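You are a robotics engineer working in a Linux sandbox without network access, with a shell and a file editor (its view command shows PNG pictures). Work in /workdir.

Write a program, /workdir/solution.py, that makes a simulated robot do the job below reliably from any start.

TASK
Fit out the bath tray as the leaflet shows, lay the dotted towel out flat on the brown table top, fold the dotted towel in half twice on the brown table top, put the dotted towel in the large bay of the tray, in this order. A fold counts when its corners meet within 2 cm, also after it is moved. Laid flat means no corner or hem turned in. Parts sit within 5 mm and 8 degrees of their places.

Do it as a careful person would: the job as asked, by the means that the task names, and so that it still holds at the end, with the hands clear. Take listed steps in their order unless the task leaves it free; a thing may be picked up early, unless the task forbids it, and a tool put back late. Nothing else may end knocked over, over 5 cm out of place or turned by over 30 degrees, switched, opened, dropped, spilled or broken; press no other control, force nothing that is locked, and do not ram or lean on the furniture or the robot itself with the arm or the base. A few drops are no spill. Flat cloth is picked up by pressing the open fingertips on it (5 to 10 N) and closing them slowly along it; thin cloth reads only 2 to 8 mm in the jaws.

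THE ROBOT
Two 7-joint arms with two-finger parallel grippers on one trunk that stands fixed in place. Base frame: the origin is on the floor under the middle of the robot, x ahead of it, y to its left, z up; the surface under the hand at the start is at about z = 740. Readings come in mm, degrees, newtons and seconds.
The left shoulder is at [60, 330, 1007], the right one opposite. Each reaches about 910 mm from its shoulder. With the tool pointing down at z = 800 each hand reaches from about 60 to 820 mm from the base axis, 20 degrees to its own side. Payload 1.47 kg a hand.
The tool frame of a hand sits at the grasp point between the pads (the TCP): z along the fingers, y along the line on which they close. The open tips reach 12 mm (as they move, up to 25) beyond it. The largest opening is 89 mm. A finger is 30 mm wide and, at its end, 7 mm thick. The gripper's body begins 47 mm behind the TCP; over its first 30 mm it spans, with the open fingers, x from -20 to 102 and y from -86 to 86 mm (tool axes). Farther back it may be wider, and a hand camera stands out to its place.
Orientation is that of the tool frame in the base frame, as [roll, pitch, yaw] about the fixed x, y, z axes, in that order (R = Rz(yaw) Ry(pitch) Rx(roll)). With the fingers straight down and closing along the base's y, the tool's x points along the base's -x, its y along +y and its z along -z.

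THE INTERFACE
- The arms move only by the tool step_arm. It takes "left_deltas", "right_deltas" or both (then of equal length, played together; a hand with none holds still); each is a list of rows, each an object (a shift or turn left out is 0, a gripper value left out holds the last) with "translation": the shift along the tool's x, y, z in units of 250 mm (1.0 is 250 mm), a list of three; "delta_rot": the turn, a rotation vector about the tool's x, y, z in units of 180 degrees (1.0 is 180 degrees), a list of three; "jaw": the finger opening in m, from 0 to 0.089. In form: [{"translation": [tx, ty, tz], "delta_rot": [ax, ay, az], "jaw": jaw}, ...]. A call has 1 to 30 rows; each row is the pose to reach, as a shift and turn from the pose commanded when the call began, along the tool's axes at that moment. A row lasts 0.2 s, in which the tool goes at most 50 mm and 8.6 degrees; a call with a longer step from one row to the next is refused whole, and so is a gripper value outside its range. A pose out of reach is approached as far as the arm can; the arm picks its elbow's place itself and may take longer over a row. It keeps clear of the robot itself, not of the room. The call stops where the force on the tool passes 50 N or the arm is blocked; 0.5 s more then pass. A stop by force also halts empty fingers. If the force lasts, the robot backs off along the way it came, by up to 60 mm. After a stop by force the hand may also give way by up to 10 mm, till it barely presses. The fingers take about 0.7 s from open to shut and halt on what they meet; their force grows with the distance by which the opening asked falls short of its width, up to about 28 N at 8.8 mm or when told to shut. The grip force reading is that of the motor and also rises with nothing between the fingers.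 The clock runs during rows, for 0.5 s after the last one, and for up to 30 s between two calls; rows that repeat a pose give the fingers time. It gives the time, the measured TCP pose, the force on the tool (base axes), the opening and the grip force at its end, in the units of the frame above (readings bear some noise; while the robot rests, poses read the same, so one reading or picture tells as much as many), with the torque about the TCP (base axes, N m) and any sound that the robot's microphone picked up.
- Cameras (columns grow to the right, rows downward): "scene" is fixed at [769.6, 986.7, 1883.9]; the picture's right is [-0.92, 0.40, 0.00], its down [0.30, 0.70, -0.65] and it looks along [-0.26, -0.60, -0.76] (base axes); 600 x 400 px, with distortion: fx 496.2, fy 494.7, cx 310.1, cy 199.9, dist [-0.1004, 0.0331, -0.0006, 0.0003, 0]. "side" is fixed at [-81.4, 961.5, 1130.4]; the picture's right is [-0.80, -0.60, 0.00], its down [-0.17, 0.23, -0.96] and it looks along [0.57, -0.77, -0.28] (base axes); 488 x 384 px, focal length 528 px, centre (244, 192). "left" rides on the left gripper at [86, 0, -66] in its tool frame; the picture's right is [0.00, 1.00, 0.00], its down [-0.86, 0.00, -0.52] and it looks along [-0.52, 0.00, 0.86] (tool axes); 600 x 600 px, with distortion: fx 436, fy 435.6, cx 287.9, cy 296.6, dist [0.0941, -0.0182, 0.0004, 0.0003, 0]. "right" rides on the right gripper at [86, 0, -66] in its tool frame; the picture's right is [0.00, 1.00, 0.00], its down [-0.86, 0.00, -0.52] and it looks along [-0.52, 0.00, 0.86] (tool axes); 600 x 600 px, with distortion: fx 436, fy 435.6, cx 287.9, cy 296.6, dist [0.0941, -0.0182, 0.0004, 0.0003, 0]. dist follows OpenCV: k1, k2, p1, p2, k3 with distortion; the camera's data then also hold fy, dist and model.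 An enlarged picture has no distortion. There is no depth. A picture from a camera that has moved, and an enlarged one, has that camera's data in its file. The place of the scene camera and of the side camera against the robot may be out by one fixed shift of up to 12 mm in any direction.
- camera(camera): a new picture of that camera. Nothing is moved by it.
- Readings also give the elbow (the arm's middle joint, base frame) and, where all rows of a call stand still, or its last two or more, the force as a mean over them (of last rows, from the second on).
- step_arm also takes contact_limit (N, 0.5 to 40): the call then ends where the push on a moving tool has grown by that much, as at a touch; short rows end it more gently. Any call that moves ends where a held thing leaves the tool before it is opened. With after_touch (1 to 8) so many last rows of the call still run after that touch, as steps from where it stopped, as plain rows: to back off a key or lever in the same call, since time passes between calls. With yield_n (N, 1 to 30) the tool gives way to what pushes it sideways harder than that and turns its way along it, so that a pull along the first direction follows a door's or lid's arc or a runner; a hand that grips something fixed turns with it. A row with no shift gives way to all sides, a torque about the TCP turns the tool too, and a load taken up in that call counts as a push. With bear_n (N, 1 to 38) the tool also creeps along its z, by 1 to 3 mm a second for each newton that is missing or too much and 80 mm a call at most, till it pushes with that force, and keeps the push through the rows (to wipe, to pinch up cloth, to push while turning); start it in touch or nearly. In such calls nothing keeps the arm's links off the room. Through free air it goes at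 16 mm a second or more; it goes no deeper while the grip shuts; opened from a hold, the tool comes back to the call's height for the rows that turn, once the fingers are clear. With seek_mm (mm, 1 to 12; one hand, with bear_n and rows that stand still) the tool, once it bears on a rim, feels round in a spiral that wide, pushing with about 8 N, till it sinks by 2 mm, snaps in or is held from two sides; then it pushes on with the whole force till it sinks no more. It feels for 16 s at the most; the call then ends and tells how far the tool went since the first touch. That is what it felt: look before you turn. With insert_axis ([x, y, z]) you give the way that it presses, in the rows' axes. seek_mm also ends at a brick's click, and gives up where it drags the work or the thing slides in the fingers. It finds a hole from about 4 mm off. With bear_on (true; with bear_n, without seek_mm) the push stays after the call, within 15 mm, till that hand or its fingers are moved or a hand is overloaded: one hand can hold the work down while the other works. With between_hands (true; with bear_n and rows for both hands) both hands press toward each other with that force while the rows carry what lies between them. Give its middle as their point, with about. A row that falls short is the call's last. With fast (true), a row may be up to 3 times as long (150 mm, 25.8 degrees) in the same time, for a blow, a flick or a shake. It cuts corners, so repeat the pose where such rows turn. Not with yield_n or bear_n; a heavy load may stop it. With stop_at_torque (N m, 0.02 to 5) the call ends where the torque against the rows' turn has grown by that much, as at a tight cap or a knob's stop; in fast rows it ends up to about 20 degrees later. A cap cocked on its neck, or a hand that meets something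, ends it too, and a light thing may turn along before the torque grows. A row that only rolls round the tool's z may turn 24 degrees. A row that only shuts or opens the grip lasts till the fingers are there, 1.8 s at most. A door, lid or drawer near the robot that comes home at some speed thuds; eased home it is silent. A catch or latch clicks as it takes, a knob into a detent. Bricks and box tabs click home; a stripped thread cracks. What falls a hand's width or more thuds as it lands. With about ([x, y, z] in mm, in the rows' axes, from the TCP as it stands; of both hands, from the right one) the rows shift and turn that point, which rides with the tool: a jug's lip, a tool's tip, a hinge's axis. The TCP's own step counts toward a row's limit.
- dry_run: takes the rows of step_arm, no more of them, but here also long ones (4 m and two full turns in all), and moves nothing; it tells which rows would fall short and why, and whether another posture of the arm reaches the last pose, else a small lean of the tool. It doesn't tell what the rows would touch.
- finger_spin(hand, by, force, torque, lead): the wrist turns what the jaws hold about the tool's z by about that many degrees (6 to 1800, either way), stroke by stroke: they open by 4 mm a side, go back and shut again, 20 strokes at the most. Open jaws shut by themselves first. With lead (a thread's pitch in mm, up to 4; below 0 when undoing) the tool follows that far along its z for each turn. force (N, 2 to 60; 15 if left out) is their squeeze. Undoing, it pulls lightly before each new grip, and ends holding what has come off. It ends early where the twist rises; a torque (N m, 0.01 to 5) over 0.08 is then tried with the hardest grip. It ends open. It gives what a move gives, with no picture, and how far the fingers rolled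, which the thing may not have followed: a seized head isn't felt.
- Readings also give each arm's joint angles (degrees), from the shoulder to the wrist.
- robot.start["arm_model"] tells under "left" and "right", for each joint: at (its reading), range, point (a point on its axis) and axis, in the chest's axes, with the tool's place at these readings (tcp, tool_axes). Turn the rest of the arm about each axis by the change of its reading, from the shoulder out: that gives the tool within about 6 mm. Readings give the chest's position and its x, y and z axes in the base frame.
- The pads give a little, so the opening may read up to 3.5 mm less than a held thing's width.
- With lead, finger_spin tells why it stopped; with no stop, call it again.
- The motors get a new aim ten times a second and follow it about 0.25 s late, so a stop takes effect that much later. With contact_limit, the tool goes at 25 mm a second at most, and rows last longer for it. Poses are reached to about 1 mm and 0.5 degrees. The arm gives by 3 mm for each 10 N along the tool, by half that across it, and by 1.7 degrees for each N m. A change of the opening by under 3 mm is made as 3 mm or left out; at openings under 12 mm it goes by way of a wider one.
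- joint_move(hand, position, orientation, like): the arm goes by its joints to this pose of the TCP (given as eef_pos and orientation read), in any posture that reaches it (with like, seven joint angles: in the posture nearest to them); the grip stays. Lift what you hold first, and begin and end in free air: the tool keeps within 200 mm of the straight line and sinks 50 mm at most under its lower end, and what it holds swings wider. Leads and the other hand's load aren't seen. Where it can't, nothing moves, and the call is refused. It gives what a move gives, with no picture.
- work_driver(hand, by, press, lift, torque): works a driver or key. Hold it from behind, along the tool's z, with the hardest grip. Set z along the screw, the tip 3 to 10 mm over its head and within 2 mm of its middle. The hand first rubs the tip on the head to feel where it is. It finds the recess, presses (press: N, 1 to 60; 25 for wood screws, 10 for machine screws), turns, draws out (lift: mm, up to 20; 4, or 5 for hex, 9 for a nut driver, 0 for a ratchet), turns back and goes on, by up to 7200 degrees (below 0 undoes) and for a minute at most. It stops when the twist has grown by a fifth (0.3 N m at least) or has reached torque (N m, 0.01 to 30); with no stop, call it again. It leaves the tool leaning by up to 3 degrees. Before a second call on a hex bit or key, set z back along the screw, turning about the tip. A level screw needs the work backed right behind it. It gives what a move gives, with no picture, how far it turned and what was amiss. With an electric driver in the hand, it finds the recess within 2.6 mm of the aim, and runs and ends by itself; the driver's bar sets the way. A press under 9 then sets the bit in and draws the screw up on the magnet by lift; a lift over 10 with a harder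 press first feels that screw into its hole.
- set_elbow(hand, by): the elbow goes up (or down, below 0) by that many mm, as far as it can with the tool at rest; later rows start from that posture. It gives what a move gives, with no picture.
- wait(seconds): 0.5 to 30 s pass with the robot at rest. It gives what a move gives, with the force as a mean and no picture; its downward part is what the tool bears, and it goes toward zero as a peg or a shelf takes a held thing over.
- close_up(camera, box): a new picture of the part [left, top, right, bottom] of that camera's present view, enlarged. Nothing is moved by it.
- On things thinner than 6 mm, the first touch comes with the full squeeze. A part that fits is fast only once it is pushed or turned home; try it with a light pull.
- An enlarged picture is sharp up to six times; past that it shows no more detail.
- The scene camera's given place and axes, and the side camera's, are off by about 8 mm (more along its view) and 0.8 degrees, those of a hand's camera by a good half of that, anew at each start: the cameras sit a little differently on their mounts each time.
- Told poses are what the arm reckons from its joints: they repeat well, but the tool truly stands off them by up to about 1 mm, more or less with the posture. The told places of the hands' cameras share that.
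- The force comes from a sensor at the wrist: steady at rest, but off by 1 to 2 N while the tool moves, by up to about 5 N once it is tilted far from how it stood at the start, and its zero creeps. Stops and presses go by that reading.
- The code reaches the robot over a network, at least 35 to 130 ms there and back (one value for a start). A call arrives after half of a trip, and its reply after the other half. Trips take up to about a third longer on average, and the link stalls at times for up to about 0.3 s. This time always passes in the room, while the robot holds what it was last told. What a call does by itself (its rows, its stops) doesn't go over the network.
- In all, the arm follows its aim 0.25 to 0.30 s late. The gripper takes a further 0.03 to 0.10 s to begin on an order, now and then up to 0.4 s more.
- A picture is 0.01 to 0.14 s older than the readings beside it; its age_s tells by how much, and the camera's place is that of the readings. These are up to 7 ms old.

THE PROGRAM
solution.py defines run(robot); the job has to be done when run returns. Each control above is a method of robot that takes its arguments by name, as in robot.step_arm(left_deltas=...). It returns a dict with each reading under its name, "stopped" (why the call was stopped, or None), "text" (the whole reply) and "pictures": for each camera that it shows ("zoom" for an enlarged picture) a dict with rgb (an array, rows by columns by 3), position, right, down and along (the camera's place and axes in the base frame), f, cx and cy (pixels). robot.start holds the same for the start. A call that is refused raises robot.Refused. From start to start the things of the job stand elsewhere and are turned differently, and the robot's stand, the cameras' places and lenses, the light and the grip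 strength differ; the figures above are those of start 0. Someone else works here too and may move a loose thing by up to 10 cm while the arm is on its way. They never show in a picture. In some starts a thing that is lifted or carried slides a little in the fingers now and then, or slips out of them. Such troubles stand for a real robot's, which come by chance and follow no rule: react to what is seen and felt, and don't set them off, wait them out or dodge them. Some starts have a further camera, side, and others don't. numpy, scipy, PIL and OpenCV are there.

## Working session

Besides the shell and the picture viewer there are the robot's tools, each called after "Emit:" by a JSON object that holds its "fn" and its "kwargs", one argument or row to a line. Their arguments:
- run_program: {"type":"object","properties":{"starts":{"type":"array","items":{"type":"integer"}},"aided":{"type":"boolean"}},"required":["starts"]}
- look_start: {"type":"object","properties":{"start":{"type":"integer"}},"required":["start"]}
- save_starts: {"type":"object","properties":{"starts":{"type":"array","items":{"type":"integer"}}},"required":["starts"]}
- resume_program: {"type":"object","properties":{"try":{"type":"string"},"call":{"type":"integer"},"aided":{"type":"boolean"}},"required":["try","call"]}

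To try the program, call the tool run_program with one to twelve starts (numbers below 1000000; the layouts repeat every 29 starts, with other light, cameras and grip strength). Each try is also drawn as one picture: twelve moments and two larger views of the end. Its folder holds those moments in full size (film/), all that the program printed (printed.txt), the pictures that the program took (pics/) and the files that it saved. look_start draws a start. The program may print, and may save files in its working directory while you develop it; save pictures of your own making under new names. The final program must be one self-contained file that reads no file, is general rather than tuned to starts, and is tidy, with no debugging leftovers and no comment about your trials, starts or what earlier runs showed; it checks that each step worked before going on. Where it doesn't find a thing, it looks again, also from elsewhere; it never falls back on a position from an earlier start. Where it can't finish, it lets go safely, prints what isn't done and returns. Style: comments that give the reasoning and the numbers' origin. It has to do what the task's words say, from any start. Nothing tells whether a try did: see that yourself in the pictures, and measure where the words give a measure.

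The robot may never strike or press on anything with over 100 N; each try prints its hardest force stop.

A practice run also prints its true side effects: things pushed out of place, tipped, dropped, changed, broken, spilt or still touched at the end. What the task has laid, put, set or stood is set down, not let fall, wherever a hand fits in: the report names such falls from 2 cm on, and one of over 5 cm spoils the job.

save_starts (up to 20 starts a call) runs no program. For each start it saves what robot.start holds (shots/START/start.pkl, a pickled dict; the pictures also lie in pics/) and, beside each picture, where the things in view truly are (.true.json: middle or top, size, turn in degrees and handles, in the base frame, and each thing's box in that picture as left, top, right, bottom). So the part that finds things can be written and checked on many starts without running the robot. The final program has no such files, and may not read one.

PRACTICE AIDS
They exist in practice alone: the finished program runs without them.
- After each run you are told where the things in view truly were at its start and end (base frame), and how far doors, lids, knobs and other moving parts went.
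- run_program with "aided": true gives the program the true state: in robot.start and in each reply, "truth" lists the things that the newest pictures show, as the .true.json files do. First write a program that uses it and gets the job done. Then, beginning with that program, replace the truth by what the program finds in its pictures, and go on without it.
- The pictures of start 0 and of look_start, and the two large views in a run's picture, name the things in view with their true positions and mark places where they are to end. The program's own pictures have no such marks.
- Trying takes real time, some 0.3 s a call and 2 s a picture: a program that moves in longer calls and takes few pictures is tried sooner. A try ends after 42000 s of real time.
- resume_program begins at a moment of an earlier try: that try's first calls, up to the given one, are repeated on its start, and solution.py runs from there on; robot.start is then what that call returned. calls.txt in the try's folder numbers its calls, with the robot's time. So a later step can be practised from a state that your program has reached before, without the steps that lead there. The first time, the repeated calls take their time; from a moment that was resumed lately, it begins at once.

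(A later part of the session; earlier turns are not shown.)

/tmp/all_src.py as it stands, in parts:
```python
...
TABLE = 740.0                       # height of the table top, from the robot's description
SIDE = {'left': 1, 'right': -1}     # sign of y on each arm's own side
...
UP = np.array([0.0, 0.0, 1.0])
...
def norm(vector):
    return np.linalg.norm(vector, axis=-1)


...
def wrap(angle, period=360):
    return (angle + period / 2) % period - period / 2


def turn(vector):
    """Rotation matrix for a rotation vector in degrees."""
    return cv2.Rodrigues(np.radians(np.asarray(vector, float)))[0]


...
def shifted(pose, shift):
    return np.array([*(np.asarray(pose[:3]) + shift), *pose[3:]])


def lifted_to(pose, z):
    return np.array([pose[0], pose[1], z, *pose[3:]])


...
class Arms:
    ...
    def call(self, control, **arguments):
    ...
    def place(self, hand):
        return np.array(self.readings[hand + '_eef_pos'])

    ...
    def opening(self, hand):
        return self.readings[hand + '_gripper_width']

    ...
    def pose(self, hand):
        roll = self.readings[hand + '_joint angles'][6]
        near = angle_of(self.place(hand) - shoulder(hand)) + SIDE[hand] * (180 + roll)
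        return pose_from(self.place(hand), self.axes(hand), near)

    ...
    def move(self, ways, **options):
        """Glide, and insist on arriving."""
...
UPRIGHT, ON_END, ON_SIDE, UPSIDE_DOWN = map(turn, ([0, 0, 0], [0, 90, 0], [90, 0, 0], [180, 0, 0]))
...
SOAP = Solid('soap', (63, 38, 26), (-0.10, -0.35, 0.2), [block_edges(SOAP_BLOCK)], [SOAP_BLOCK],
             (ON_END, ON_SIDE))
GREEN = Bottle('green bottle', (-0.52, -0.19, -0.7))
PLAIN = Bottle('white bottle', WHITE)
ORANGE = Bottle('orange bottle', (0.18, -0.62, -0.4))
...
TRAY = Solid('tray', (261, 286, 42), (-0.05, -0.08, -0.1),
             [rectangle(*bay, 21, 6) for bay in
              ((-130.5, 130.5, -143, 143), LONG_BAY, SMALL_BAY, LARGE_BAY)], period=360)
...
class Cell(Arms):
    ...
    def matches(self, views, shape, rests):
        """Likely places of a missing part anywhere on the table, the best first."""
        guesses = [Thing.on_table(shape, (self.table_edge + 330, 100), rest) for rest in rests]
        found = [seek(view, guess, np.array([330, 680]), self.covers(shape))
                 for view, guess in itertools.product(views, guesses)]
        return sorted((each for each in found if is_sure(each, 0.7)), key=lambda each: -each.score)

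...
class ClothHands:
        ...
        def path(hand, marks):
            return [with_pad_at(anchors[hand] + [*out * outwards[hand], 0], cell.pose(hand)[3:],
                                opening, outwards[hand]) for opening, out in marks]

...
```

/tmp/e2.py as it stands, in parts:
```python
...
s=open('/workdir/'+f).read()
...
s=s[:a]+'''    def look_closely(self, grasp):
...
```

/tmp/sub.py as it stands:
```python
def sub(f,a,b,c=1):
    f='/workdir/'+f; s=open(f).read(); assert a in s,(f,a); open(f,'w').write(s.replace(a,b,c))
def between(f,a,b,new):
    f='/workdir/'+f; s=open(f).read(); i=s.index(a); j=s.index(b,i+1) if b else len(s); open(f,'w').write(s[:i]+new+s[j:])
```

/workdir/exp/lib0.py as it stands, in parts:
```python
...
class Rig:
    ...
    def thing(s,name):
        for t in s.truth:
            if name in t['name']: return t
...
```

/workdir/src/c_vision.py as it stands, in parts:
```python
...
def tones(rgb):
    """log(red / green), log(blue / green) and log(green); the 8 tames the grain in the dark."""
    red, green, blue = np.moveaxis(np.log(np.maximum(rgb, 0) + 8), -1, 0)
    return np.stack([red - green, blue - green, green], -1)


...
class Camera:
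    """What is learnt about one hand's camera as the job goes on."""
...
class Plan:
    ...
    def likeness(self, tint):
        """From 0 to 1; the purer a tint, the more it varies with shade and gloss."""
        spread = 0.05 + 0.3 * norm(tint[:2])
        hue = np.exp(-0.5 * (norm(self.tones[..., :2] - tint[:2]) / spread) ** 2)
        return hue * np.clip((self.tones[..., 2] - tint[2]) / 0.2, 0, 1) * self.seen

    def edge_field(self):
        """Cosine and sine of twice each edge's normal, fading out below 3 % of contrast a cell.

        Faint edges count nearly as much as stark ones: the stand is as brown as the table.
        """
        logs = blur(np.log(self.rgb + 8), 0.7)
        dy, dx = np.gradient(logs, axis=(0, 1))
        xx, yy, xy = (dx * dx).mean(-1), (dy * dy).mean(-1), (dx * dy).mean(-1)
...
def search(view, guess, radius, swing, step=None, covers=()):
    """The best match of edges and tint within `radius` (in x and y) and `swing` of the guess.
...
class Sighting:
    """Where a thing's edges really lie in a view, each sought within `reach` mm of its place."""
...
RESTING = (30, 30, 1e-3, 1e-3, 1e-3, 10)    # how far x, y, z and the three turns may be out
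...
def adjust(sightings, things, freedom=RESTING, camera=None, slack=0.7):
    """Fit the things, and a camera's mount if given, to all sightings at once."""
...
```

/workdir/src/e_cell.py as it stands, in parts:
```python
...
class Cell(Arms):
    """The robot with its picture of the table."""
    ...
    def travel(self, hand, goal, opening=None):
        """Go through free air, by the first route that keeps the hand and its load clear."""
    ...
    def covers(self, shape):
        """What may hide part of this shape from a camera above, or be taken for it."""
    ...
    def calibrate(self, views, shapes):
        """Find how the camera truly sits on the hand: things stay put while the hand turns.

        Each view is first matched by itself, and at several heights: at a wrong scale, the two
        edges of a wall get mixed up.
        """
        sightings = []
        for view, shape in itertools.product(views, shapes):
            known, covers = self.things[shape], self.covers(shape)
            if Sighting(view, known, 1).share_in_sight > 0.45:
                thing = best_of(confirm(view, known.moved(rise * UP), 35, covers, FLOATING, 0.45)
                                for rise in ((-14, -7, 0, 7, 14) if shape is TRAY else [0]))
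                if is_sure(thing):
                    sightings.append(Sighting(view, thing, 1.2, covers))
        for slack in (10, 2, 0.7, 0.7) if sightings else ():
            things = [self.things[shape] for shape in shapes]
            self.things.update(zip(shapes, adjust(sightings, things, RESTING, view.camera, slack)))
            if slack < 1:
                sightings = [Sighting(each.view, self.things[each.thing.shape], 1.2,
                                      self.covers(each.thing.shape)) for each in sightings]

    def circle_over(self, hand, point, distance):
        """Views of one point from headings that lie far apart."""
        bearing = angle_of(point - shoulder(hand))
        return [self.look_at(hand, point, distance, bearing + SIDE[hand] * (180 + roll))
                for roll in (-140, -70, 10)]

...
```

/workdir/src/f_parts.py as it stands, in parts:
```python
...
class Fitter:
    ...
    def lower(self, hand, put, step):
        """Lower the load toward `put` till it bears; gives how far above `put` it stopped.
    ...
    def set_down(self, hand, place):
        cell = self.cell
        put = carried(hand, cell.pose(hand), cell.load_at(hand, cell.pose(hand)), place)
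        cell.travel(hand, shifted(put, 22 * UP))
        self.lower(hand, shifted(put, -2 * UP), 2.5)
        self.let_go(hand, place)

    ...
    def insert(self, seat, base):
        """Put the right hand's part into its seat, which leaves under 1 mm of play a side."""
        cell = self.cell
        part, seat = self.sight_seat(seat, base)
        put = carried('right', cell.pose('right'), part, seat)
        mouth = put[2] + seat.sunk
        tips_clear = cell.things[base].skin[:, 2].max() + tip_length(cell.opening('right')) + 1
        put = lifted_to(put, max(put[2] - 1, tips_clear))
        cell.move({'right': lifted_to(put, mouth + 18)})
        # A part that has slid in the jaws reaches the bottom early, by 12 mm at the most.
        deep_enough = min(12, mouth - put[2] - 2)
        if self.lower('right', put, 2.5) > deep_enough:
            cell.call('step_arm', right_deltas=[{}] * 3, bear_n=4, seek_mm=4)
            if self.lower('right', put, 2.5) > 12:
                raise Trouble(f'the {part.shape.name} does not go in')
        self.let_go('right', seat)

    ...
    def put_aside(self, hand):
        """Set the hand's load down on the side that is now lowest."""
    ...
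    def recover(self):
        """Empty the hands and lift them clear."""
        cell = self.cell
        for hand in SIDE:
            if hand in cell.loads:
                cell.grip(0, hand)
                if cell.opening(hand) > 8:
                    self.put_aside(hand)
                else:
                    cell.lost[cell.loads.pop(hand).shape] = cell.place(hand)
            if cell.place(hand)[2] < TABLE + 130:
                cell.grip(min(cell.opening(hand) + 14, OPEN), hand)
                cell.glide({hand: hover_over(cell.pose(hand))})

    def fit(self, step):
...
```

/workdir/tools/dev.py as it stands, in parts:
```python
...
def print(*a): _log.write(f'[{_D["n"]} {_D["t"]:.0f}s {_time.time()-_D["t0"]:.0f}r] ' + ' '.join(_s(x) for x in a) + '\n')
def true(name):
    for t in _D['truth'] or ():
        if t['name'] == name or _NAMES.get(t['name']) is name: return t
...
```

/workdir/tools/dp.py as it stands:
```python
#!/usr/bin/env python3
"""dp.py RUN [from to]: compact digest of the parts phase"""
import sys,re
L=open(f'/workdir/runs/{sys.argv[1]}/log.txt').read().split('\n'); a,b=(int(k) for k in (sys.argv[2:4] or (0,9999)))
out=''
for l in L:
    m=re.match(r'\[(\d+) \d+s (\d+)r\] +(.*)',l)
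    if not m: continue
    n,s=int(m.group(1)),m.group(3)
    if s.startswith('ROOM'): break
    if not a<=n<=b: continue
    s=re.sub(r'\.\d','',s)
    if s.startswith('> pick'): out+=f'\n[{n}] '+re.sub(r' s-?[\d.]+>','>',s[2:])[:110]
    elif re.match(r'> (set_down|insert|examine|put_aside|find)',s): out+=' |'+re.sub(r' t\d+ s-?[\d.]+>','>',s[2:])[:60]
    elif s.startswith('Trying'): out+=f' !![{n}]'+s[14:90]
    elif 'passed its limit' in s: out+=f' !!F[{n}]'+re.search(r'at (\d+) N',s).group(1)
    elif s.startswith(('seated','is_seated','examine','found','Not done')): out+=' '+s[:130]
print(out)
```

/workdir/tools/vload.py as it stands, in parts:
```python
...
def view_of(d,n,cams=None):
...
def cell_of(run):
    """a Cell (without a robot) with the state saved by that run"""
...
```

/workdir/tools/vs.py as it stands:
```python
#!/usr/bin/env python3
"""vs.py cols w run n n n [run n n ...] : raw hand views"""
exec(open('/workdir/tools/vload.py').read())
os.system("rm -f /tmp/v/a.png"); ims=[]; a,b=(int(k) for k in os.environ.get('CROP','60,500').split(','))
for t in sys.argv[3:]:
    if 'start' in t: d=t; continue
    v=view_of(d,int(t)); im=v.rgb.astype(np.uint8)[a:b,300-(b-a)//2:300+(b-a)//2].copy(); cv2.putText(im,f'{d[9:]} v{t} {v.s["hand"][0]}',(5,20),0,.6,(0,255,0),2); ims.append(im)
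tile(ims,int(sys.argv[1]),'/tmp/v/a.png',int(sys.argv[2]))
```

```bash
cd /workdir && sed -n 1,16p src/b_models.py && grep -n "WHITE" src/*.py && cat tools/sub.py && cat src/a_rig.py | sed -n 95,238p
```

```text
# ---------------------------------------------------------------------------------------------
# The rigid things
#
# Each shape has its origin at its middle, x along its length and z up. Sizes were measured in
# pictures. A tint is log(red / green), log(blue / green) and the least log(green), all taken
# against the table's, which cancels a camera's colour cast.
# ---------------------------------------------------------------------------------------------

WHITE = (-0.20, 0.12, 0.25)

# The ways in which a part may come to rest, as its axes.
UPRIGHT, ON_END, ON_SIDE, UPSIDE_DOWN = map(turn, ([0, 0, 0], [0, 90, 0], [90, 0, 0], [180, 0, 0]))


src/b_models.py:11:WHITE = (-0.20, 0.12, 0.25)
src/b_models.py:110:PLAIN = Bottle('white bottle', WHITE)
def sub(f,a,b,c=1):
    f='/workdir/'+f; s=open(f).read(); assert a in s,(f,a); open(f,'w').write(s.replace(a,b,c))
def between(f,a,b,new):
    f='/workdir/'+f; s=open(f).read(); i=s.index(a); j=s.index(b,i+1) if b else len(s); open(f,'w').write(s[:i]+new+s[j:])
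def lifted_to(pose, z):
    return np.array([pose[0], pose[1], z, *pose[3:]])


def tip_length(opening):
    """How far the tips reach past the TCP: they swing on 55 mm links, from 12 (open) to 25."""
    return np.sqrt(55 ** 2 - (opening / 2 - 9) ** 2) - 30


def shoulder(hand):
    return np.array([60.0, SIDE[hand] * 330.0, 1007.0])


def wrist_roll(hand, pose):
    """About the last joint's angle; it is 0 with the camera on the side away from the shoulder."""
    return SIDE[hand] * (pose[3] - angle_of(pose[:3] - shoulder(hand))) - 180


def in_range(hand, pose):
    """The same pose, with the heading that lies within the last joint's one turn."""
    pose = np.array(pose, float)
    roll = wrist_roll(hand, pose)
    pose[3] += SIDE[hand] * (wrap(roll) - roll)
    return pose


def off_the_stops(hand, pose):
    """About the same pose, turned back as far as needed to keep the last joint off its stops."""
    roll = wrist_roll(hand, pose)
    return pose + np.eye(6)[3] * SIDE[hand] * (np.clip(roll, -158, 158) - roll)


def spare_reach(hand, pose):
    """How much farther the arm could stretch.

    From arm_model: the wrist's centre lies 247 behind the TCP and 76 to the shoulder's side of
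    the tool's axis, and upper arm and forearm are 649 long together.
    """
    along = tool_axes(pose)[:, 2]
    back = shoulder(hand) - (pose[:3] - 247 * along)
    return 649 - norm(back - 76 * unit(back - along * (back @ along)))


def reachable(hand, pose):
    """Neither stretched out nor folded up, and 10 degrees short of the last joint's stops."""
    return 5 < spare_reach(hand, pose) < 505 and abs(wrist_roll(hand, pose)) < 165


class Arms:
    """Moves the hands through poses and keeps the latest readings."""

    def __init__(self, robot):
        self.robot = robot
        self.readings = robot.start

    def call(self, control, **arguments):
        try:
            reply = getattr(self.robot, control)(**arguments)
        except self.robot.Refused as refusal:
            raise Trouble(f'{control} was refused: {refusal}') from refusal
        if 'left_eef_pos' in reply:
            self.readings = reply
        return reply

    def place(self, hand):
        return np.array(self.readings[hand + '_eef_pos'])

    def axes(self, hand):
        angles = self.readings[hand + '_orientation']
        return Rotation.from_euler('xyz', angles, degrees=True).as_matrix()

    def opening(self, hand):
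        return self.readings[hand + '_gripper_width']

    def force(self, hand):
        return np.array(self.readings[hand + '_contact_force'])

    def pose(self, hand):
        roll = self.readings[hand + '_joint angles'][6]
        near = angle_of(self.place(hand) - shoulder(hand)) + SIDE[hand] * (180 + roll)
        return pose_from(self.place(hand), self.axes(hand), near)

    def row(self, hand, pose, opening):
        axes = self.axes(hand)
        spin = Rotation.from_matrix(axes.T @ tool_axes(pose)).as_rotvec() / np.pi
        row = {'translation': ((pose[:3] - self.place(hand)) @ axes / 250).tolist(),
               'delta_rot': spin.tolist()}
        if opening is not None:
            row['jaw'] = float(opening) / 1000
        return row

    def play(self, paths, openings, **options):
        """Run one pose a row, 30 rows a call; gives the reason if the robot stopped early."""
        for first in range(0, len(openings), 30):
            part = slice(first, first + 30)
            rows = {hand + '_deltas': [self.row(hand, *aim)
                                       for aim in zip(path[part], openings[part])]
                    for hand, path in paths.items()}
            stopped = self.call('step_arm', **rows, **options)['stopped']
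            if stopped:
                return stopped
        return None

    def glide(self, ways, step=45.0, opening=None, **options):
        """Move each hand in straight lines through its poses, the hands keeping in step.

        A row may go 50 mm and 8.6 degrees; the rest is room for the gap between the measured
        and the commanded pose.
        """
        ways = {hand: np.vstack([self.pose(hand), way]) for hand, way in ways.items()}
        legs = np.diff(list(ways.values()), axis=1)
        counts = np.maximum(norm(legs[..., :3]) / step,
                            (abs(legs[..., 3]) + norm(legs[..., 4:])) / 7.7).max(0)
        marks = np.concatenate([[0], np.cumsum(np.floor(counts) + 1)])
        ticks = np.arange(1, marks[-1] + 1)
        paths = {hand: np.stack([np.interp(ticks, marks, column) for column in way.T], 1)
                 for hand, way in ways.items()}
        return self.play(paths, [opening] * len(ticks), **options)

    def move(self, ways, **options):
        """Glide, and insist on arriving."""
        stopped = self.glide(ways, **options)
        if stopped:
            raise Trouble(f'the move was stopped: {stopped}')
        for hand, way in ways.items():
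            if norm(np.atleast_2d(way)[-1, :3] - self.place(hand)) > 12:
                raise Trouble(f'the {hand} hand fell short')

    def by_joints(self, hand, pose):
        """Go to a pose, or stay at it, with the elbow upright over the shoulder."""
        angles = Rotation.from_matrix(tool_axes(pose)).as_euler('xyz', degrees=True)
        bearing = -SIDE[hand] * angle_of(pose[:3] - shoulder(hand))
        self.call('joint_move', hand=hand, position=pose[:3].tolist(), orientation=angles.tolist(),
                  like=[float(bearing), -20, 0, 110, 0, 70, float(wrist_roll(hand, pose))])

    def mind_elbow(self, hand):
        """As the hand turns, its elbow drifts sideways and down, toward whatever stands there."""
        aside = toward(angle_of(self.place(hand) - shoulder(hand)) + 90)
        if abs((self.readings[hand + '_elbow'] - shoulder(hand))[:2] @ aside) > 120:
            with contextlib.suppress(Trouble):
                self.call('set_elbow', hand=hand, by=300)

    def grip(self, opening, *hands):
        self.call('step_arm', **{hand + '_deltas': [{'jaw': opening / 1000}] for hand in hands})
```

```bash
cd /workdir && cp -r src old/src_047 && python3 - <<'EOF'
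import sys; sys.path.insert(0,'tools')
from sub import *
sub('src/c_vision.py','''        """From 0 to 1; the purer a tint, the more it varies with shade and gloss."""
        spread = 0.05 + 0.3 * norm(tint[:2])
        hue = np.exp(-0.5 * (norm(self.tones[..., :2] - tint[:2]) / spread) ** 2)
        return hue * np.clip((self.tones[..., 2] - tint[2]) / 0.2, 0, 1) * self.seen
''','''        """From 0 to 1; the purer a tint, the more it varies with shade and gloss.

        Lit faces are 0.6 above the least brightness, but a bright picture cuts them off at 255.
        """
        table = self.view.camera.table_tones
        red, blue, green = table + tint + [0, 0, 0.6]
        lit = tones(np.minimum(np.exp(green + np.array([red, 0, blue])) - 8, 255)) - table
        miss = np.minimum(*[norm(self.tones[..., :2] - each[:2]) for each in (tint, lit)])
        hue = np.exp(-0.5 * (miss / (0.05 + 0.3 * norm(tint[:2]))) ** 2)
        bright = (self.tones[..., 2] - min(tint[2], lit[2] - 0.3)) / 0.2
        return hue * np.clip(bright, 0, 1) * self.seen
''')
between('src/e_cell.py','''        for slack in (10, 2, 0.7, 0.7) if sightings else ():''','''    def circle_over''','''
        def fitted(chosen):
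            camera, things = views[0].camera, {shape: self.things[shape] for shape in shapes}
            camera.mount = np.zeros(6)
            for slack in (10, 2, 0.7, 0.7):
                things = dict(zip(shapes, adjust(chosen, things.values(), RESTING, camera, slack)))
                pairs = [(each.view, things[each.thing.shape]) for each in sightings]
                if slack < 1:
                    chosen = [Sighting(*pair, 1.2, self.covers(pair[1].shape)) for pair in pairs]
            return sum(search(*pair, 1, 0).score for pair in pairs), camera.mount, things

        # Among few matches a wrong one leads the fit astray, so each is also left out in turn.
        fits = [fitted([each for each in sightings if each is not left_out])
                for left_out in [None, *sightings * (2 < len(sightings) < 7)] if sightings]
        if fits:
            _, views[0].camera.mount, things = max(fits, key=lambda fit: fit[0])
            self.things.update(things)

''')
sub('src/f_parts.py','''        cell.travel(hand, shifted(put, 22 * UP))
''','''        cell.travel(hand, shifted(put, 32 * UP))        # it may have slid by 25 in the jaws
''')
sub('src/f_parts.py','''        # A part that has slid in the jaws reaches the bottom early, by 12 mm at the most.
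        deep_enough = min(12, mouth - put[2] - 2)
        if self.lower('right', put, 2.5) > deep_enough:
            cell.call('step_arm', right_deltas=[{}] * 3, bear_n=4, seek_mm=4)
            if self.lower('right', put, 2.5) > 12:
''','''        # A part that has slid in the jaws reaches the bottom early, but not as early as the rim.
        way_in = mouth - put[2]
        deep_enough = max(min(12, way_in - 2), way_in - 12)
        if self.lower('right', put, 2.5) > deep_enough:
            cell.call('step_arm', right_deltas=[{}] * 3, bear_n=4, seek_mm=4)
            if self.lower('right', put, 2.5) > max(deep_enough, 12):
''')
sub('src/f_parts.py','''        cell.move({'right': lifted_to(put, mouth + 18)})
''','''        cell.move({'right': lifted_to(put, mouth + 26)})
''')
sub('src/f_parts.py','''                if cell.opening(hand) > 8:
                    self.put_aside(hand)
''','''                if cell.opening(hand) > 8:
                    if cell.place(hand)[2] < TABLE + 130:       # it may still be in its seat
                        cell.move({hand: shifted(cell.pose(hand), 60 * UP)}, step=20)
                    self.put_aside(hand)
''')
EOF
grep -n "lowered to" runs/047_start2*/log.txt runs/038_start2*/log.txt | awk '{print $NF}' | sort -n | awk '{a[int($1/2)*2]++} END{for(k in a) print k, a[k]}' | sort -n | tr '\n' ';'
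cat > /tmp/t2.py <<'EOF'
exec(open('/workdir/tools/vload.py').read())
import glob,os,time
for r in sys.argv[1:]:
    cams={h:Camera() for h in SIDE}
    V=[view_of(r,n,cams) for n in (0,1,9,10,11)]
    class R: start={}
    c=Cell(R()); c.things={TRAY:V[2].things[TRAY]}; t=time.time()
    c.calibrate(V,[TRAY]); tr=V[2].true[TRAY]; th=c.things[TRAY]
    print(r,cams['right'].mount,'was',view_of(r,15).s['mount'] if view_of(r,15).s['hand']=='right' else '',(th.centre-tr.centre)[:2],round(wrap(th.yaw-tr.yaw,180),2),round(time.time()-t))
EOF
(python3 /tmp/t2.py 047_start293 047_start274 047_start270 047_start271 & python3 /tmp/t2.py 047_start272 047_start277 047_start283 047_start287; wait)
```

```text
-2 2;0 183;2 98;4 4;6 1;14 2;22 2;24 6;26 2;40 22;48 1;047_start272 [-2.43  1.27 -4.21 -0.15 -0.25  0.01] was  [-0.49  0.47] 0.03 23
047_start277 [-3.68 -3.56 -2.52  0.02  0.38 -0.05] was [-3.68 -3.53 -2.52  0.03  0.38 -0.07] [-0.31 -0.23] -0.12 21
047_start283 [ 2.57  2.5   1.92  0.1  -0.22 -0.68] was [ 2.56  2.5   1.93  0.1  -0.22 -0.68] [ 0.5  -0.24] 0.47 19
047_start287 [-0.71  0.1  -1.63 -0.3   0.25  0.4 ] was [-0.71  0.1  -1.63 -0.3   0.25  0.4 ] [-0.62  0.22] -0.28 20
047_start293 [-2.74 -2.35  5.05 -0.35 -0.07  0.3 ] was [ 1.7   6.21  7.36  0.62 -0.87  2.28] [-0.93  0.32] -0.47 23
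047_start274 [-1.73  0.73 -3.49 -0.28 -0.21 -0.31] was  [-0.91  0.13] 0.26 21
047_start270 [  4.37   0.17 -14.79   0.24  -0.19   0.15] was [  4.37   0.18 -14.78   0.24  -0.19   0.14] [-0.51  0.43] -0.02 24
047_start271 [-1.45 -1.47 -5.18  0.18  0.14  0.15] was [-1.43 -1.47 -5.19  0.18  0.13  0.16] [-0.1  -0.35] -0.16 18
```

```bash
cd /workdir && cat > /tmp/t3.py <<'EOF'
exec(open('/workdir/tools/vload.py').read())
for r in sys.argv[1:]:
    V=[view_of(r,n) for n in (2,3,4,5)]
    c=cell_of(r); c.things={TRAY:c.things[TRAY]}
    out=[]
    for sh in (SOAP,GREEN,ORANGE,PLAIN):
        m=c.matches(V,sh,[UPRIGHT]); tr=next((v.true[sh] for v in V if sh in v.true),None)
        out.append(f'{sh.name[:5]} '+' '.join(f'{e.score:.2f}'+('' if tr is not None and norm((e.centre-tr.centre)[:2])<14 else '!') for e in m[:4]))
        if m: c.things[sh]=m[0]
    print(r,' | '.join(out))
EOF
(python3 /tmp/t3.py 047_start272 036_start174 & python3 /tmp/t3.py 038_start240 047_start277; wait)
```

```text
038_start240 soap 1.35 1.20 | green 0.95 0.86 | orang 0.92 0.87 | white 1.32 1.01 0.81! 0.67
047_start277 soap 1.39 1.16 | green 1.03 0.85 | orang 1.15 0.84 0.78 | white 1.31 1.15
047_start272 soap 1.10 0.94 0.92 0.74! | green 0.91 0.86 0.74 | orang 0.81 0.76 | white 1.16 0.76 0.60!
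036_start174 soap 1.25 1.15 1.13 | green 1.13 0.81 | orang 0.82 0.74 0.45 | white 1.04! 0.91
```

```bash
cd /workdir; sed -i 's/for sh in (SOAP,GREEN,ORANGE,PLAIN)/for sh in (SOAP,DISH,GREEN,ORANGE,PLAIN)/' /tmp/t3.py; (nohup python3 /tmp/t3.py 036_start174 035_start148 035_start155 036_start176 036_start177 047_start295 038_start235 038_start246 035_start153 047_start290 035_start171 036_start184 > /tmp/t3.out 2>&1 &) ; for s in 283 287 290 288; do echo "== $s"; python3 tools/dh.py 047_start$s | grep -A3 ">fold " | cut -c1-400 | head -9; done
```

```text
== 283
[253] v52 1.01 712,339|398,338|403,-72|719,-59^10 [321,320,408,404] [1,2,6,1] >fold >faces4545 >slide held 686,332|373,329^22|365,-60^26|675,-66^13 stray[9.2,4.7] stray[8.6,5.6] >fold_again
[284] v62 0.51 428,348|429,351|426,-56^12|429,-51 [158,160,413,414] [2,4,1,1] >faces45 >slide !!the towel has moved. >fold_again
[301] v64 0.51 436,350|437,352|365,-53|370,-48 [158,160,416,414] [2,3,1,2] >faces45 >slide !!the towel has moved. >fold_again
[318] v66 0.51 436,350|437,352|367,-51|372,-47 [156,159,414,412] [1,3,2,1] >faces45 >slide !!the towel has moved. >unfold
--
[812] v134 1.01 743,-66|436,-87^19|379,305|698,338 [322,326,411,408] [7,6,4,3] >fold >faces4545 >slide held 681,-91|389,-62|371,321^22|688,321 stray[-11.2,13.4] stray[21.8,17.0] >fold_again
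[843] v144 0.55 396,-48|433,-30^12|445,357|420,358 [165,171,410,417] [1,5,1,1] >faces45 >slide !!the towel has moved. >fold_again
[860] v146 0.55 368,-45|407,-30^12|449,358|424,361 [165,172,412,418] [2,3,1,1] >faces45 >slide !!the towel has moved. >fold_again
[877] v148 0.55 369,-46|408,-31^12|449,358|424,361 [164,172,413,418] [2,3,1,1] >faces45 >slide !!the towel has moved. >unfold
== 287
[281] v58 1.02 613,438|300,406|341,-1|660,27 [320,322,410,416] [2,5,1,3] >fold >faces4545 >slide held 585,426|272,420^23|264,31^27|582,11 stray[20.6,-1.6] stray[24.2,3.2] >fold_again
[312] v68 0.52 343,445|342,446|334,39|335,34 [158,158,413,416] [0,3,2,2] >faces45 >slide !!the towel has moved. >fold_again
[330] v70 0.51 351,443|350,444|266,42|268,40^-10 [158,158,414,414] [5,3,2,1] >faces45 >slide !!the towel has moved. >fold_again
[347] v72 0.51 351,443|350,444|271,41|270,39^-4 [156,158,414,412] [2,4,2,2] >faces45 >slide !!the towel has moved. >unfold
--
[415] v80 1.02 292,443|610,441^14|615,42|298,33 [316,322,411,410] [1,1,3,3] >fold >faces4545 >slide held 264,433^26|577,441^15|582,39|268,43^23 stray[7.4,15.2] stray[23.6,16.4] >fold_again
[446] v90 0.51 338,460|340,461|325,56|322,54 [158,161,409,417] [1,3,1,1] >faces45 >slide side 345,461|348,462|270,59^-6|265,59 !!F59 !!the move was stopped: stopped in row 15 (right hand): th >fold_again
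[467] v92 0.51 345,461|348,462|269,64^-8|265,63 [156,160,410,417] [2,3,1,1] >faces45 >slide !!the towel has moved. >fold_again
[484] v94 0.51 345,461|348,462|276,62|273,61 [156,160,410,410] [1,3,1,1] >faces45 >slide !!the towel has moved. >unfold
== 290
[305] v61 1.01 635,427|314,438|311,25|632,35 [323,321,412,402] [2,1,4,4] >fold >faces4545 >slide held 583,434|265,424^23|264,36^28|578,28 stray[8.0,3.2] stray[20.0,9.8] >fold_again
[336] v71 0.51 336,449|332,449|323,42^15|327,45^11 [158,157,411,415] [2,1,2,2] >faces45 >slide !!the towel has moved. >fold_again
[355] v73 0.51 343,450|339,451|265,45|269,49 [159,158,414,414] [0,1,2,2] >faces45 >slide !!the towel has moved. >fold_again
[372] v75 0.51 343,450|339,451|271,44|274,49 [157,157,414,411] [1,1,2,2] >faces45 >slide !!the towel has moved. >unfold
--
[519] v93 1.01 626,428|303,418|319,6|640,33^11 [325,312,413,406] [3,1,4,1] >fold >faces4545 >slide held 587,430|265,412^20|269,22^23|582,25^11 stray[8.6,3.8] stray[9.8,8.9] >fold_again
[550] v103 0.51 324,448|327,446|325,43|325,44 [161,158,408,416] [1,0,0,2] >faces45 >slide !!the towel has moved. >fold_again
[568] v105 0.51 334,452|336,449|269,45^-4|268,48^-6 [157,158,415,415] [5,0,0,2] >faces45 >slide !!the towel has moved. >fold_again
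[585] v107 0.51 334,452|336,449|271,46|270,48 [158,158,414,413] [4,0,1,2] >faces45 >slide !!the towel has moved. >unfold
== 288
[230] v48 1.01 320,26|637,31|643,424|329,435^11 [325,321,413,400] [1,1,7,4] >fold >faces4545 >slide held 266,37^28|577,29|581,434|266,421^22 stray[13.4,6.8] stray[21.8,10.4] >fold_again
[261] v58 0.51 330,46^11|333,49|337,451|337,451 [159,159,411,417] [1,2,2,1] >faces45 >slide side 269,51|271,55|345,453|345,453 !!F50 !!the move was stopped: stopped in row 15 (right hand): th >fold_again
[280] v60 0.51 268,52|270,58|345,453|345,453 [158,159,413,416] [1,3,1,1] >faces45 >slide side 271,52|272,58|345,453|345,453 !!F50 !!the move was stopped: stopped in row 14 (right hand): th >fold_again
[298] v62 0.51 271,52|273,59|345,453|345,453 [159,159,414,414] [1,3,1,1] >faces45 >slide side 273,51|274,58|345,453|345,453 !!F50 !!the move was stopped: stopped in row 14 (right hand): th >unfold
--
[420] v77 1.02 323,48|637,44|660,436^12|347,455 [323,317,414,412] [1,6,7,5] >fold >faces4545 >slide held 269,54^25|578,55|583,454^12|276,438^14 stray[11.9,4.4] stray[18.2,5.0] >fold_again
[451] v87 0.51 332,43^11|332,46|333,444|345,439^13 [158,157,408,417] [0,6,0,1] >faces45 >slide side 268,45|269,51^-4|342,449|352,443 !!F50 !!the move was stopped: stopped in row 14 (right hand): th >fold_again
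[470] v89 0.51 268,48|268,54^-6|342,449|352,443 [156,158,412,417] [1,5,0,1] >faces45 >slide !!the towel has moved. >fold_again
[487] v91 0.51 273,46|273,54|342,449|352,443 [157,158,413,412] [1,5,0,1] >faces45 >slide side 274,45|274,52|342,449|352,443 !!F65 !!the move was stopped: stopped in row 15 (right hand): th >unfold
```

```bash
cd /workdir && awk -F'[][ ]' '$2>=261 && $2<=277' runs/047_start288/log.txt | cut -c1-250 | grep -v "tops\|TOP"; CROP=0,600 python3 tools/vs.py 3 420 047_start290 72 74 104; cp /tmp/v/a.png /tmp/v/b.png; CROP=0,600 python3 tools/vs.py 3 420 047_start288 59 61 90; python3 -c "
from PIL import Image
a,b=Image.open('/tmp/v/b.png'),Image.open('/tmp/v/a.png'); c=Image.new('RGB',(a.width,a.height+b.height)); c.paste(a,(0,0)); c.paste(b,(0,a.height)); c.save('/tmp/v/a.png')"
```

```text
[261 576s 1214r]   look left view58
[261 576s 1215r] > take_by_faces [<pt 332,43 a45 s1.00 f1.0>] [right:S[<pt 277,43 a90 s1.00 f1.0>,-1] l45 b24,left:[<pt 409,43 a90 s1.00 f1.0>,1] 54] 743.8
[261 576s 1215r] > slide {right:<pt 368,83 a90 s1.00 f1.0>} {right:[[-57.5,0.0]]} 743.8 0
[262 582s 1218r]   . step_ r16 [371.3,83.0,827.8,-180.3,-0.2,0.1] F[-0.6,0.1,-0.6] w0.0 g19 q[8,28,49,115,-28,49,73]
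[263 583s 1219r]   . step_ r1 [368.5,84.0,784.7,-179.8,0.3,-0.2] F[-0.2,0.1,-0.5] w0.0 g19 q[12,33,44,116,-33,44,76]
[264 585s 1222r]   . step_ r6 [368.6,83.0,766.9,-179.9,0.2,-0.1] F[-0.4,0.3,0.3] w0.0 g19 q[13,35,42,116,-35,42,77]
[264 585s 1222r]   . stopped: stopped in row 6 (right hand): the force on the tool changed by as much as was asked; the 
[265 589s 1233r]   . step_ r12 [310.7,84.4,780.5,-179.9,-0.2,0.3] F[-0.2,-0.1,-0.7] w0.0 g18 q[14,28,46,124,-32,40,81]
[266 590s 1233r]   . step_ r2 [310.6,82.8,855.7,-180.4,0.2,-0.1] F[0.1,-0.2,-0.7] w0.0 g19 q[6,19,56,122,-21,49,74]
[267 596s 1237r]   . step_ r30 [332.9,58.6,849.9,-0.1,-0.4,45.0] F[-0.3,-0.6,-0.6] w88.8 g0 q[-40,51,72,143,-83,5,-82]
[268 596s 1239r]   look right view59
[268 596s 1239r]   side [271.0,47.8] [0.0,4.4] [[269,51,742],[271,55,741],[345,453,741],[345,453,748]]
[269 600s 1245r]   . step_ r19 [276.9,75.0,764.6,0.7,0.7,44.8] F[-0.8,0.8,4.7] w86.8 g0 q[-32,71,65,139,-131,19,-47]
[269 600s 1245r]   . stopped: stopped in row 15 (right hand): the force on the tool passed its limit at 50 N (the readin
[269 600s 1245r] Trying again: the move was stopped: stopped in row 15 (right hand): the force on the tool passed its limit at 50 N (the readings are from after the stop); the commanded pose is now the measured one.
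[269 600s 1245r] > recover
[270 601s 1247r]   . step_ r1 [276.8,75.6,767.5,0.8,0.6,44.9] F[-0.4,1.3,3.8] w87.6 g0 q[-32,71,66,139,-130,19,-47]
[271 603s 1250r]   . step_ r4 [276.3,38.8,887.5,0.5,0.7,44.6] F[0.0,-0.5,-0.9] w88.8 g0 q[-39,17,72,147,-99,-22,-48]
[272 604s 1251r]   . set_e l0 [319.3,239.4,1081.2,180.0,21.2,-0.3] F[0.2,0.0,1.2] w88.8 g0 q[8,-60,11,148,5,71,14]
[273 607s 1253r]   . step_ l10 [357.1,541.0,1020.7,234.7,-0.1,0.1] F[-0.1,-0.2,0.9] w88.8 g0 q[-19,-23,-14,130,-6,73,24]
[274 612s 1256r]   . step_ r19 [380.7,-589.0,1019.7,-99.0,-0.1,0.3] F[-0.4,0.5,-0.7] w88.8 g0 q[-28,18,-15,86,-175,-77,56]
[275 613s 1257r]   . step_ l2 [356.2,539.7,1100.3,234.6,-0.0,0.1] F[0.5,0.0,0.4] w88.8 g0 q[-19,-23,-13,117,-5,85,24] r2 [380.7,-589.1,1100.3,-98.9,0.0,0.2] F[0.0,0.0,-0.9] w88.8 g0 q[-28,20,-16,70,-174,-91,56]
[276 615s 1258r]   . joint l0 [461.8,330.0,1128.9,180.2,19.9,-0.1] F[0.4,0.1,1.2] w88.8 g0 q[-13,-30,9,125,7,66,-5]
[277 620s 1262r]   . joint r0 [461.7,-330.0,1129.2,-179.8,19.9,0.1] F[0.0,-0.4,-0.9] w88.8 g0 q[-12,-31,9,125,7,66,-6]
[277 620s 1262r] > fold_again
```

View /tmp/v/a.png

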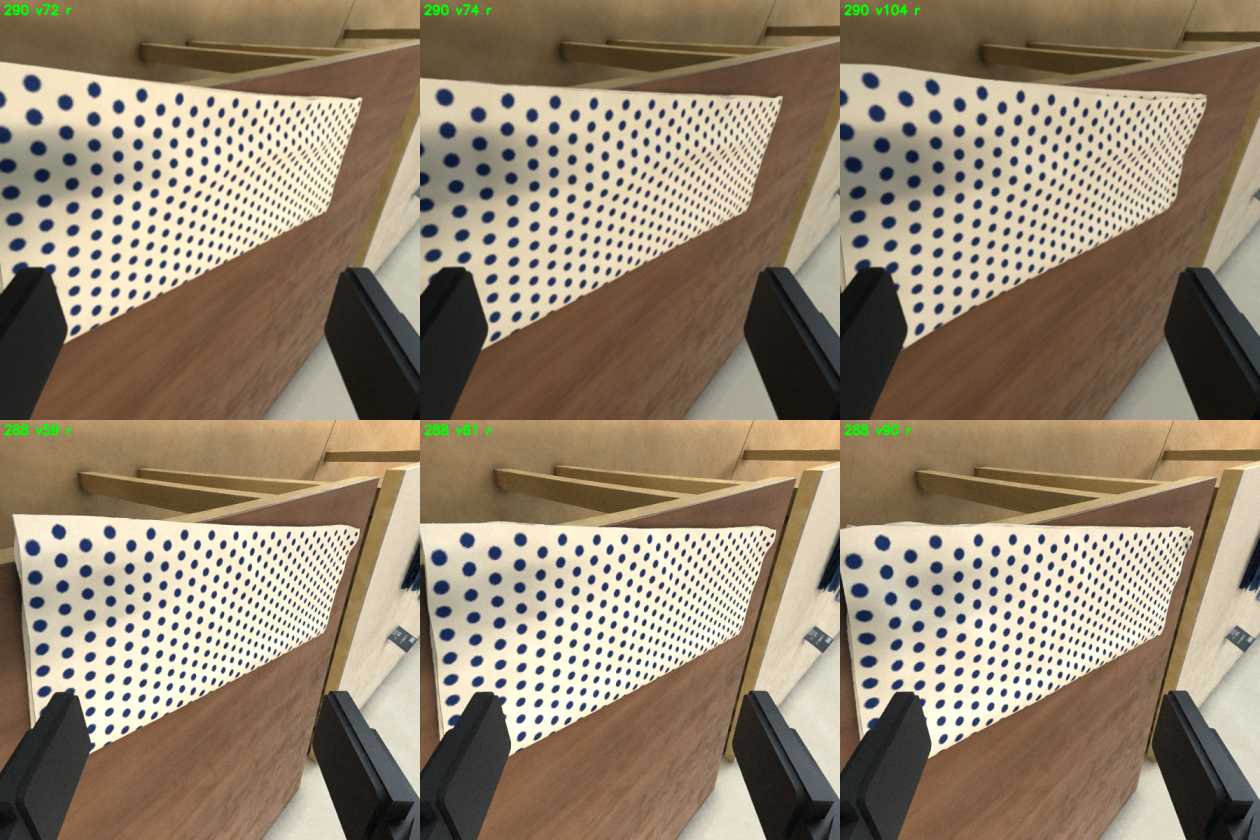

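```bash
cd /workdir && cat /tmp/t3.out; for s in 270 271 295; do echo "== $s"; python3 tools/dh.py 047_start$s | cut -c1-300 | head -24; done
```

```text
== 270
ROOM [717.9,-56.5] [3.0,100.0]
[204] v46 0.22  >takeCp S439 >lay_open
[235] v50 0.58  >takeC S354
[255] v52 1.01 398,-70|708,-54^14|710,343|398,334^10 [324,322,413,410] [2,10,13,4] >iron >iron
[266] v53 1.01 398,-70|715,-59^10|710,343|393,339^11 [323,319,412,409] [2,0,3,4] >fold >faces4545 >slide held 362,-47^27|672,-69^11|686,338|378,321 !!the move was stopped: stopped in row 7 (left hand): the  >draw_out
[296] v57 0.34 
[298] v58 0.34  >takepp S374
[329] v61 0.78 
[331] v62 0.78  >takeCC S358
[359] v65 1.01 392,-53|708,-44^10|717,351|406,349^10 [321,319,407,409] [2,7,12,4] >iron
[366] v66 1.01 392,-53|712,-48|717,351|406,349^10 [320,320,407,409] [2,8,6,5] >iron
[372] v67 1.01 392,-53|712,-48|717,350|404,351 [320,318,405,409] [2,3,6,5] >fold >faces4545 >slide held 365,-35^26|677,-48|681,355|381,320^13 !!the move was stopped: stopped in row 8 (left hand): the  >draw_out
[401] v71 0.30 
[403] v72 0.31  >takepp S372
[433] v75 0.55 
[435] v76 0.55  >takepp S130 >draw_out
[461] v79 0.45  >takepp S357
[492] v82 0.51 
[494] v83 0.51  >takepp S379
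[526] v87 0.56 
[528] v88 0.56  >takepp S303 >lay_open
[552] v91 0.63  >takep S438 >lay_open
[566] v93 0.50  >takep S336
[588] v95 0.38 
== 271
ROOM [574.0,63.0] [9.0,320.4]
[188] v44 0.24  >takeCp S440 >lay_open
[212] v47 0.58  >takeC S353
[231] v49 1.01 252,57|563,76^11|575,460|268,461 [320,323,414,400] [0,10,12,5] >iron >iron
[242] v50 1.01 252,57|571,70^15|575,460|266,464 [322,320,414,397] [1,5,3,5] >slide
[253] v51 1.03 252,58|570,61^15|576,465|266,464 [320,318,414,412] [1,5,3,3] >fold >faces3545 >slide held 217,70^28|514,62^15|530,467|232,437^13 !!the move was stopped: stopped in row 16 (left hand): the >draw_out
[282] v55 0.37 
[285] v56 0.37  >takepp S365
[317] v60 0.95 565,54|258,138|349,530|521,409^13 [320,226,414,421] [11,1,1,2]
[320] v61 0.95 565,54|258,138|349,530|521,409^13 [321,226,414,422] [11,1,1,2] >takepC S348
[347] v64 1.01 255,51|564,84^11|571,461|255,457^10 [325,324,412,403] [0,3,13,3] >iron
[354] v65 1.02 255,51|573,71^19|571,461|255,457^10 [325,323,412,403] [1,2,3,3] >fold >faces3545 >slide !!the towel was not caught at the edge of the table.
[383] v69 0.96 225,53^-23|530,66^19|531,464|214,452^-6 [304,314,407,410] [2,7,3,2] >fold >faces3545 >slide !!the towel was not caught at the edge of the table.
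[410] v72 0.92 234,57^-47|510,57^19|525,455|216,451^-17 [274,300,408,412] [1,4,3,2] >faces3545 >slide !!the towel was not caught at the edge of the table. >unfold
[439] v76 0.87 232,64^-71|481,42^19|526,438^10|216,458^-14 [259,281,410,416] [4,6,2,1] >takep >draw_out
[455] v78 0.32  >takeC >draw_out
[471] v80 0.36  >takepp S383
[502] v83 0.62 
[505] v84 0.61  >takeCp S335
[532] v87 0.99 259,42|560,80^11|571,447|255,451 [326,321,412,394] [1,2,20,2] >iron
[540] v88 1.00 259,42|568,72^20|571,447|255,451 [324,321,412,394] [1,2,11,1] >iron
[547] v89 1.00 259,42|573,69^20|571,447|255,451 [324,321,412,393] [1,2,5,1] >slide
[559] v90 1.03 259,43|571,58^20|571,459|254,451 [321,320,411,416] [2,2,5,1] >fold >faces3545 >slide held 232,52|517,52^20|533,454|218,430^12 stray[8.6,-14.8] stray[-4.0,-18.4] >fold_again
[593] v100 0.52 296,59|275,51|260,459|264,440^13 [157,158,409,414] [2,1,0,3] >faces45 >slide side 237,61|226,60^-14|271,465|272,445^13 >takep held 257,66^26|229,61^26|267,455|268,435^13 stray[-8.2,-18.4] >iron >stow
== 295
ROOM [681.5,3.9] [18.0,260.3]
[203] v46 0.22  >takeCp S318 >lay_open
[242] v51 0.36  >takeCp S299 >lay_open
[266] v54 0.46  >takep S440 >lay_open
[282] v56 0.47  >takeC S251 >lay_open
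[302] v59 0.59  >takeCp S440 >lay_open
[322] v62 0.33  >takep S296 >lay_open
[343] v65 0.36  >takepp S304 >lay_open
[371] v68 0.56  >takepp S259 >lay_open
[399] v71 0.40  >takeCp S440 >lay_open
[419] v74 0.38  >takep S334
[442] v78 0.52 
[444] v79 0.52  >takeCp S232 >draw_out
[468] v82 0.42  >takepC S369
[495] v85 0.91 442,-38|657,31|678,424|359,368 [260,329,408,408] [1,1,3,6]
[497] v86 0.91 442,-38|657,31|678,424|359,368 [261,329,408,408] [1,1,5,5] >takeCC S363
[523] v89 0.98 682,18|374,14^14|352,420|674,411 [316,325,409,392] [1,1,4,5] >slide
[534] v90 1.01 686,12|372,13^13|352,416|672,422 [316,319,405,414] [2,0,2,3] >fold >faces4545 >slide !!the towel was not caught at the edge of the table.
[563] v94 0.93 628,7|326,19^-21|328,421^-29|629,414 [296,291,407,410] [5,1,2,3] >faces4545 >slide S365
[590] v97 0.89 391,10|645,16^13|625,414|398,423 [289,273,417,398] [4,3,2,0] >faces4545 >slide S368
[617] v100 1.01 670,7|351,14|356,428|678,409 [308,325,411,408] [2,1,0,4] >fold >faces4545 >slide !!the towel was not caught at the edge of the table. >unfold
[646] v104 0.92 631,12|329,15^-29|339,423^-21|626,419 [284,287,407,411] [1,1,2,3] >takep >draw_out
[661] v106 0.35  >takepp S402 >lay_open
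[689] v110 0.36  >takeCp S171 >draw_out
```

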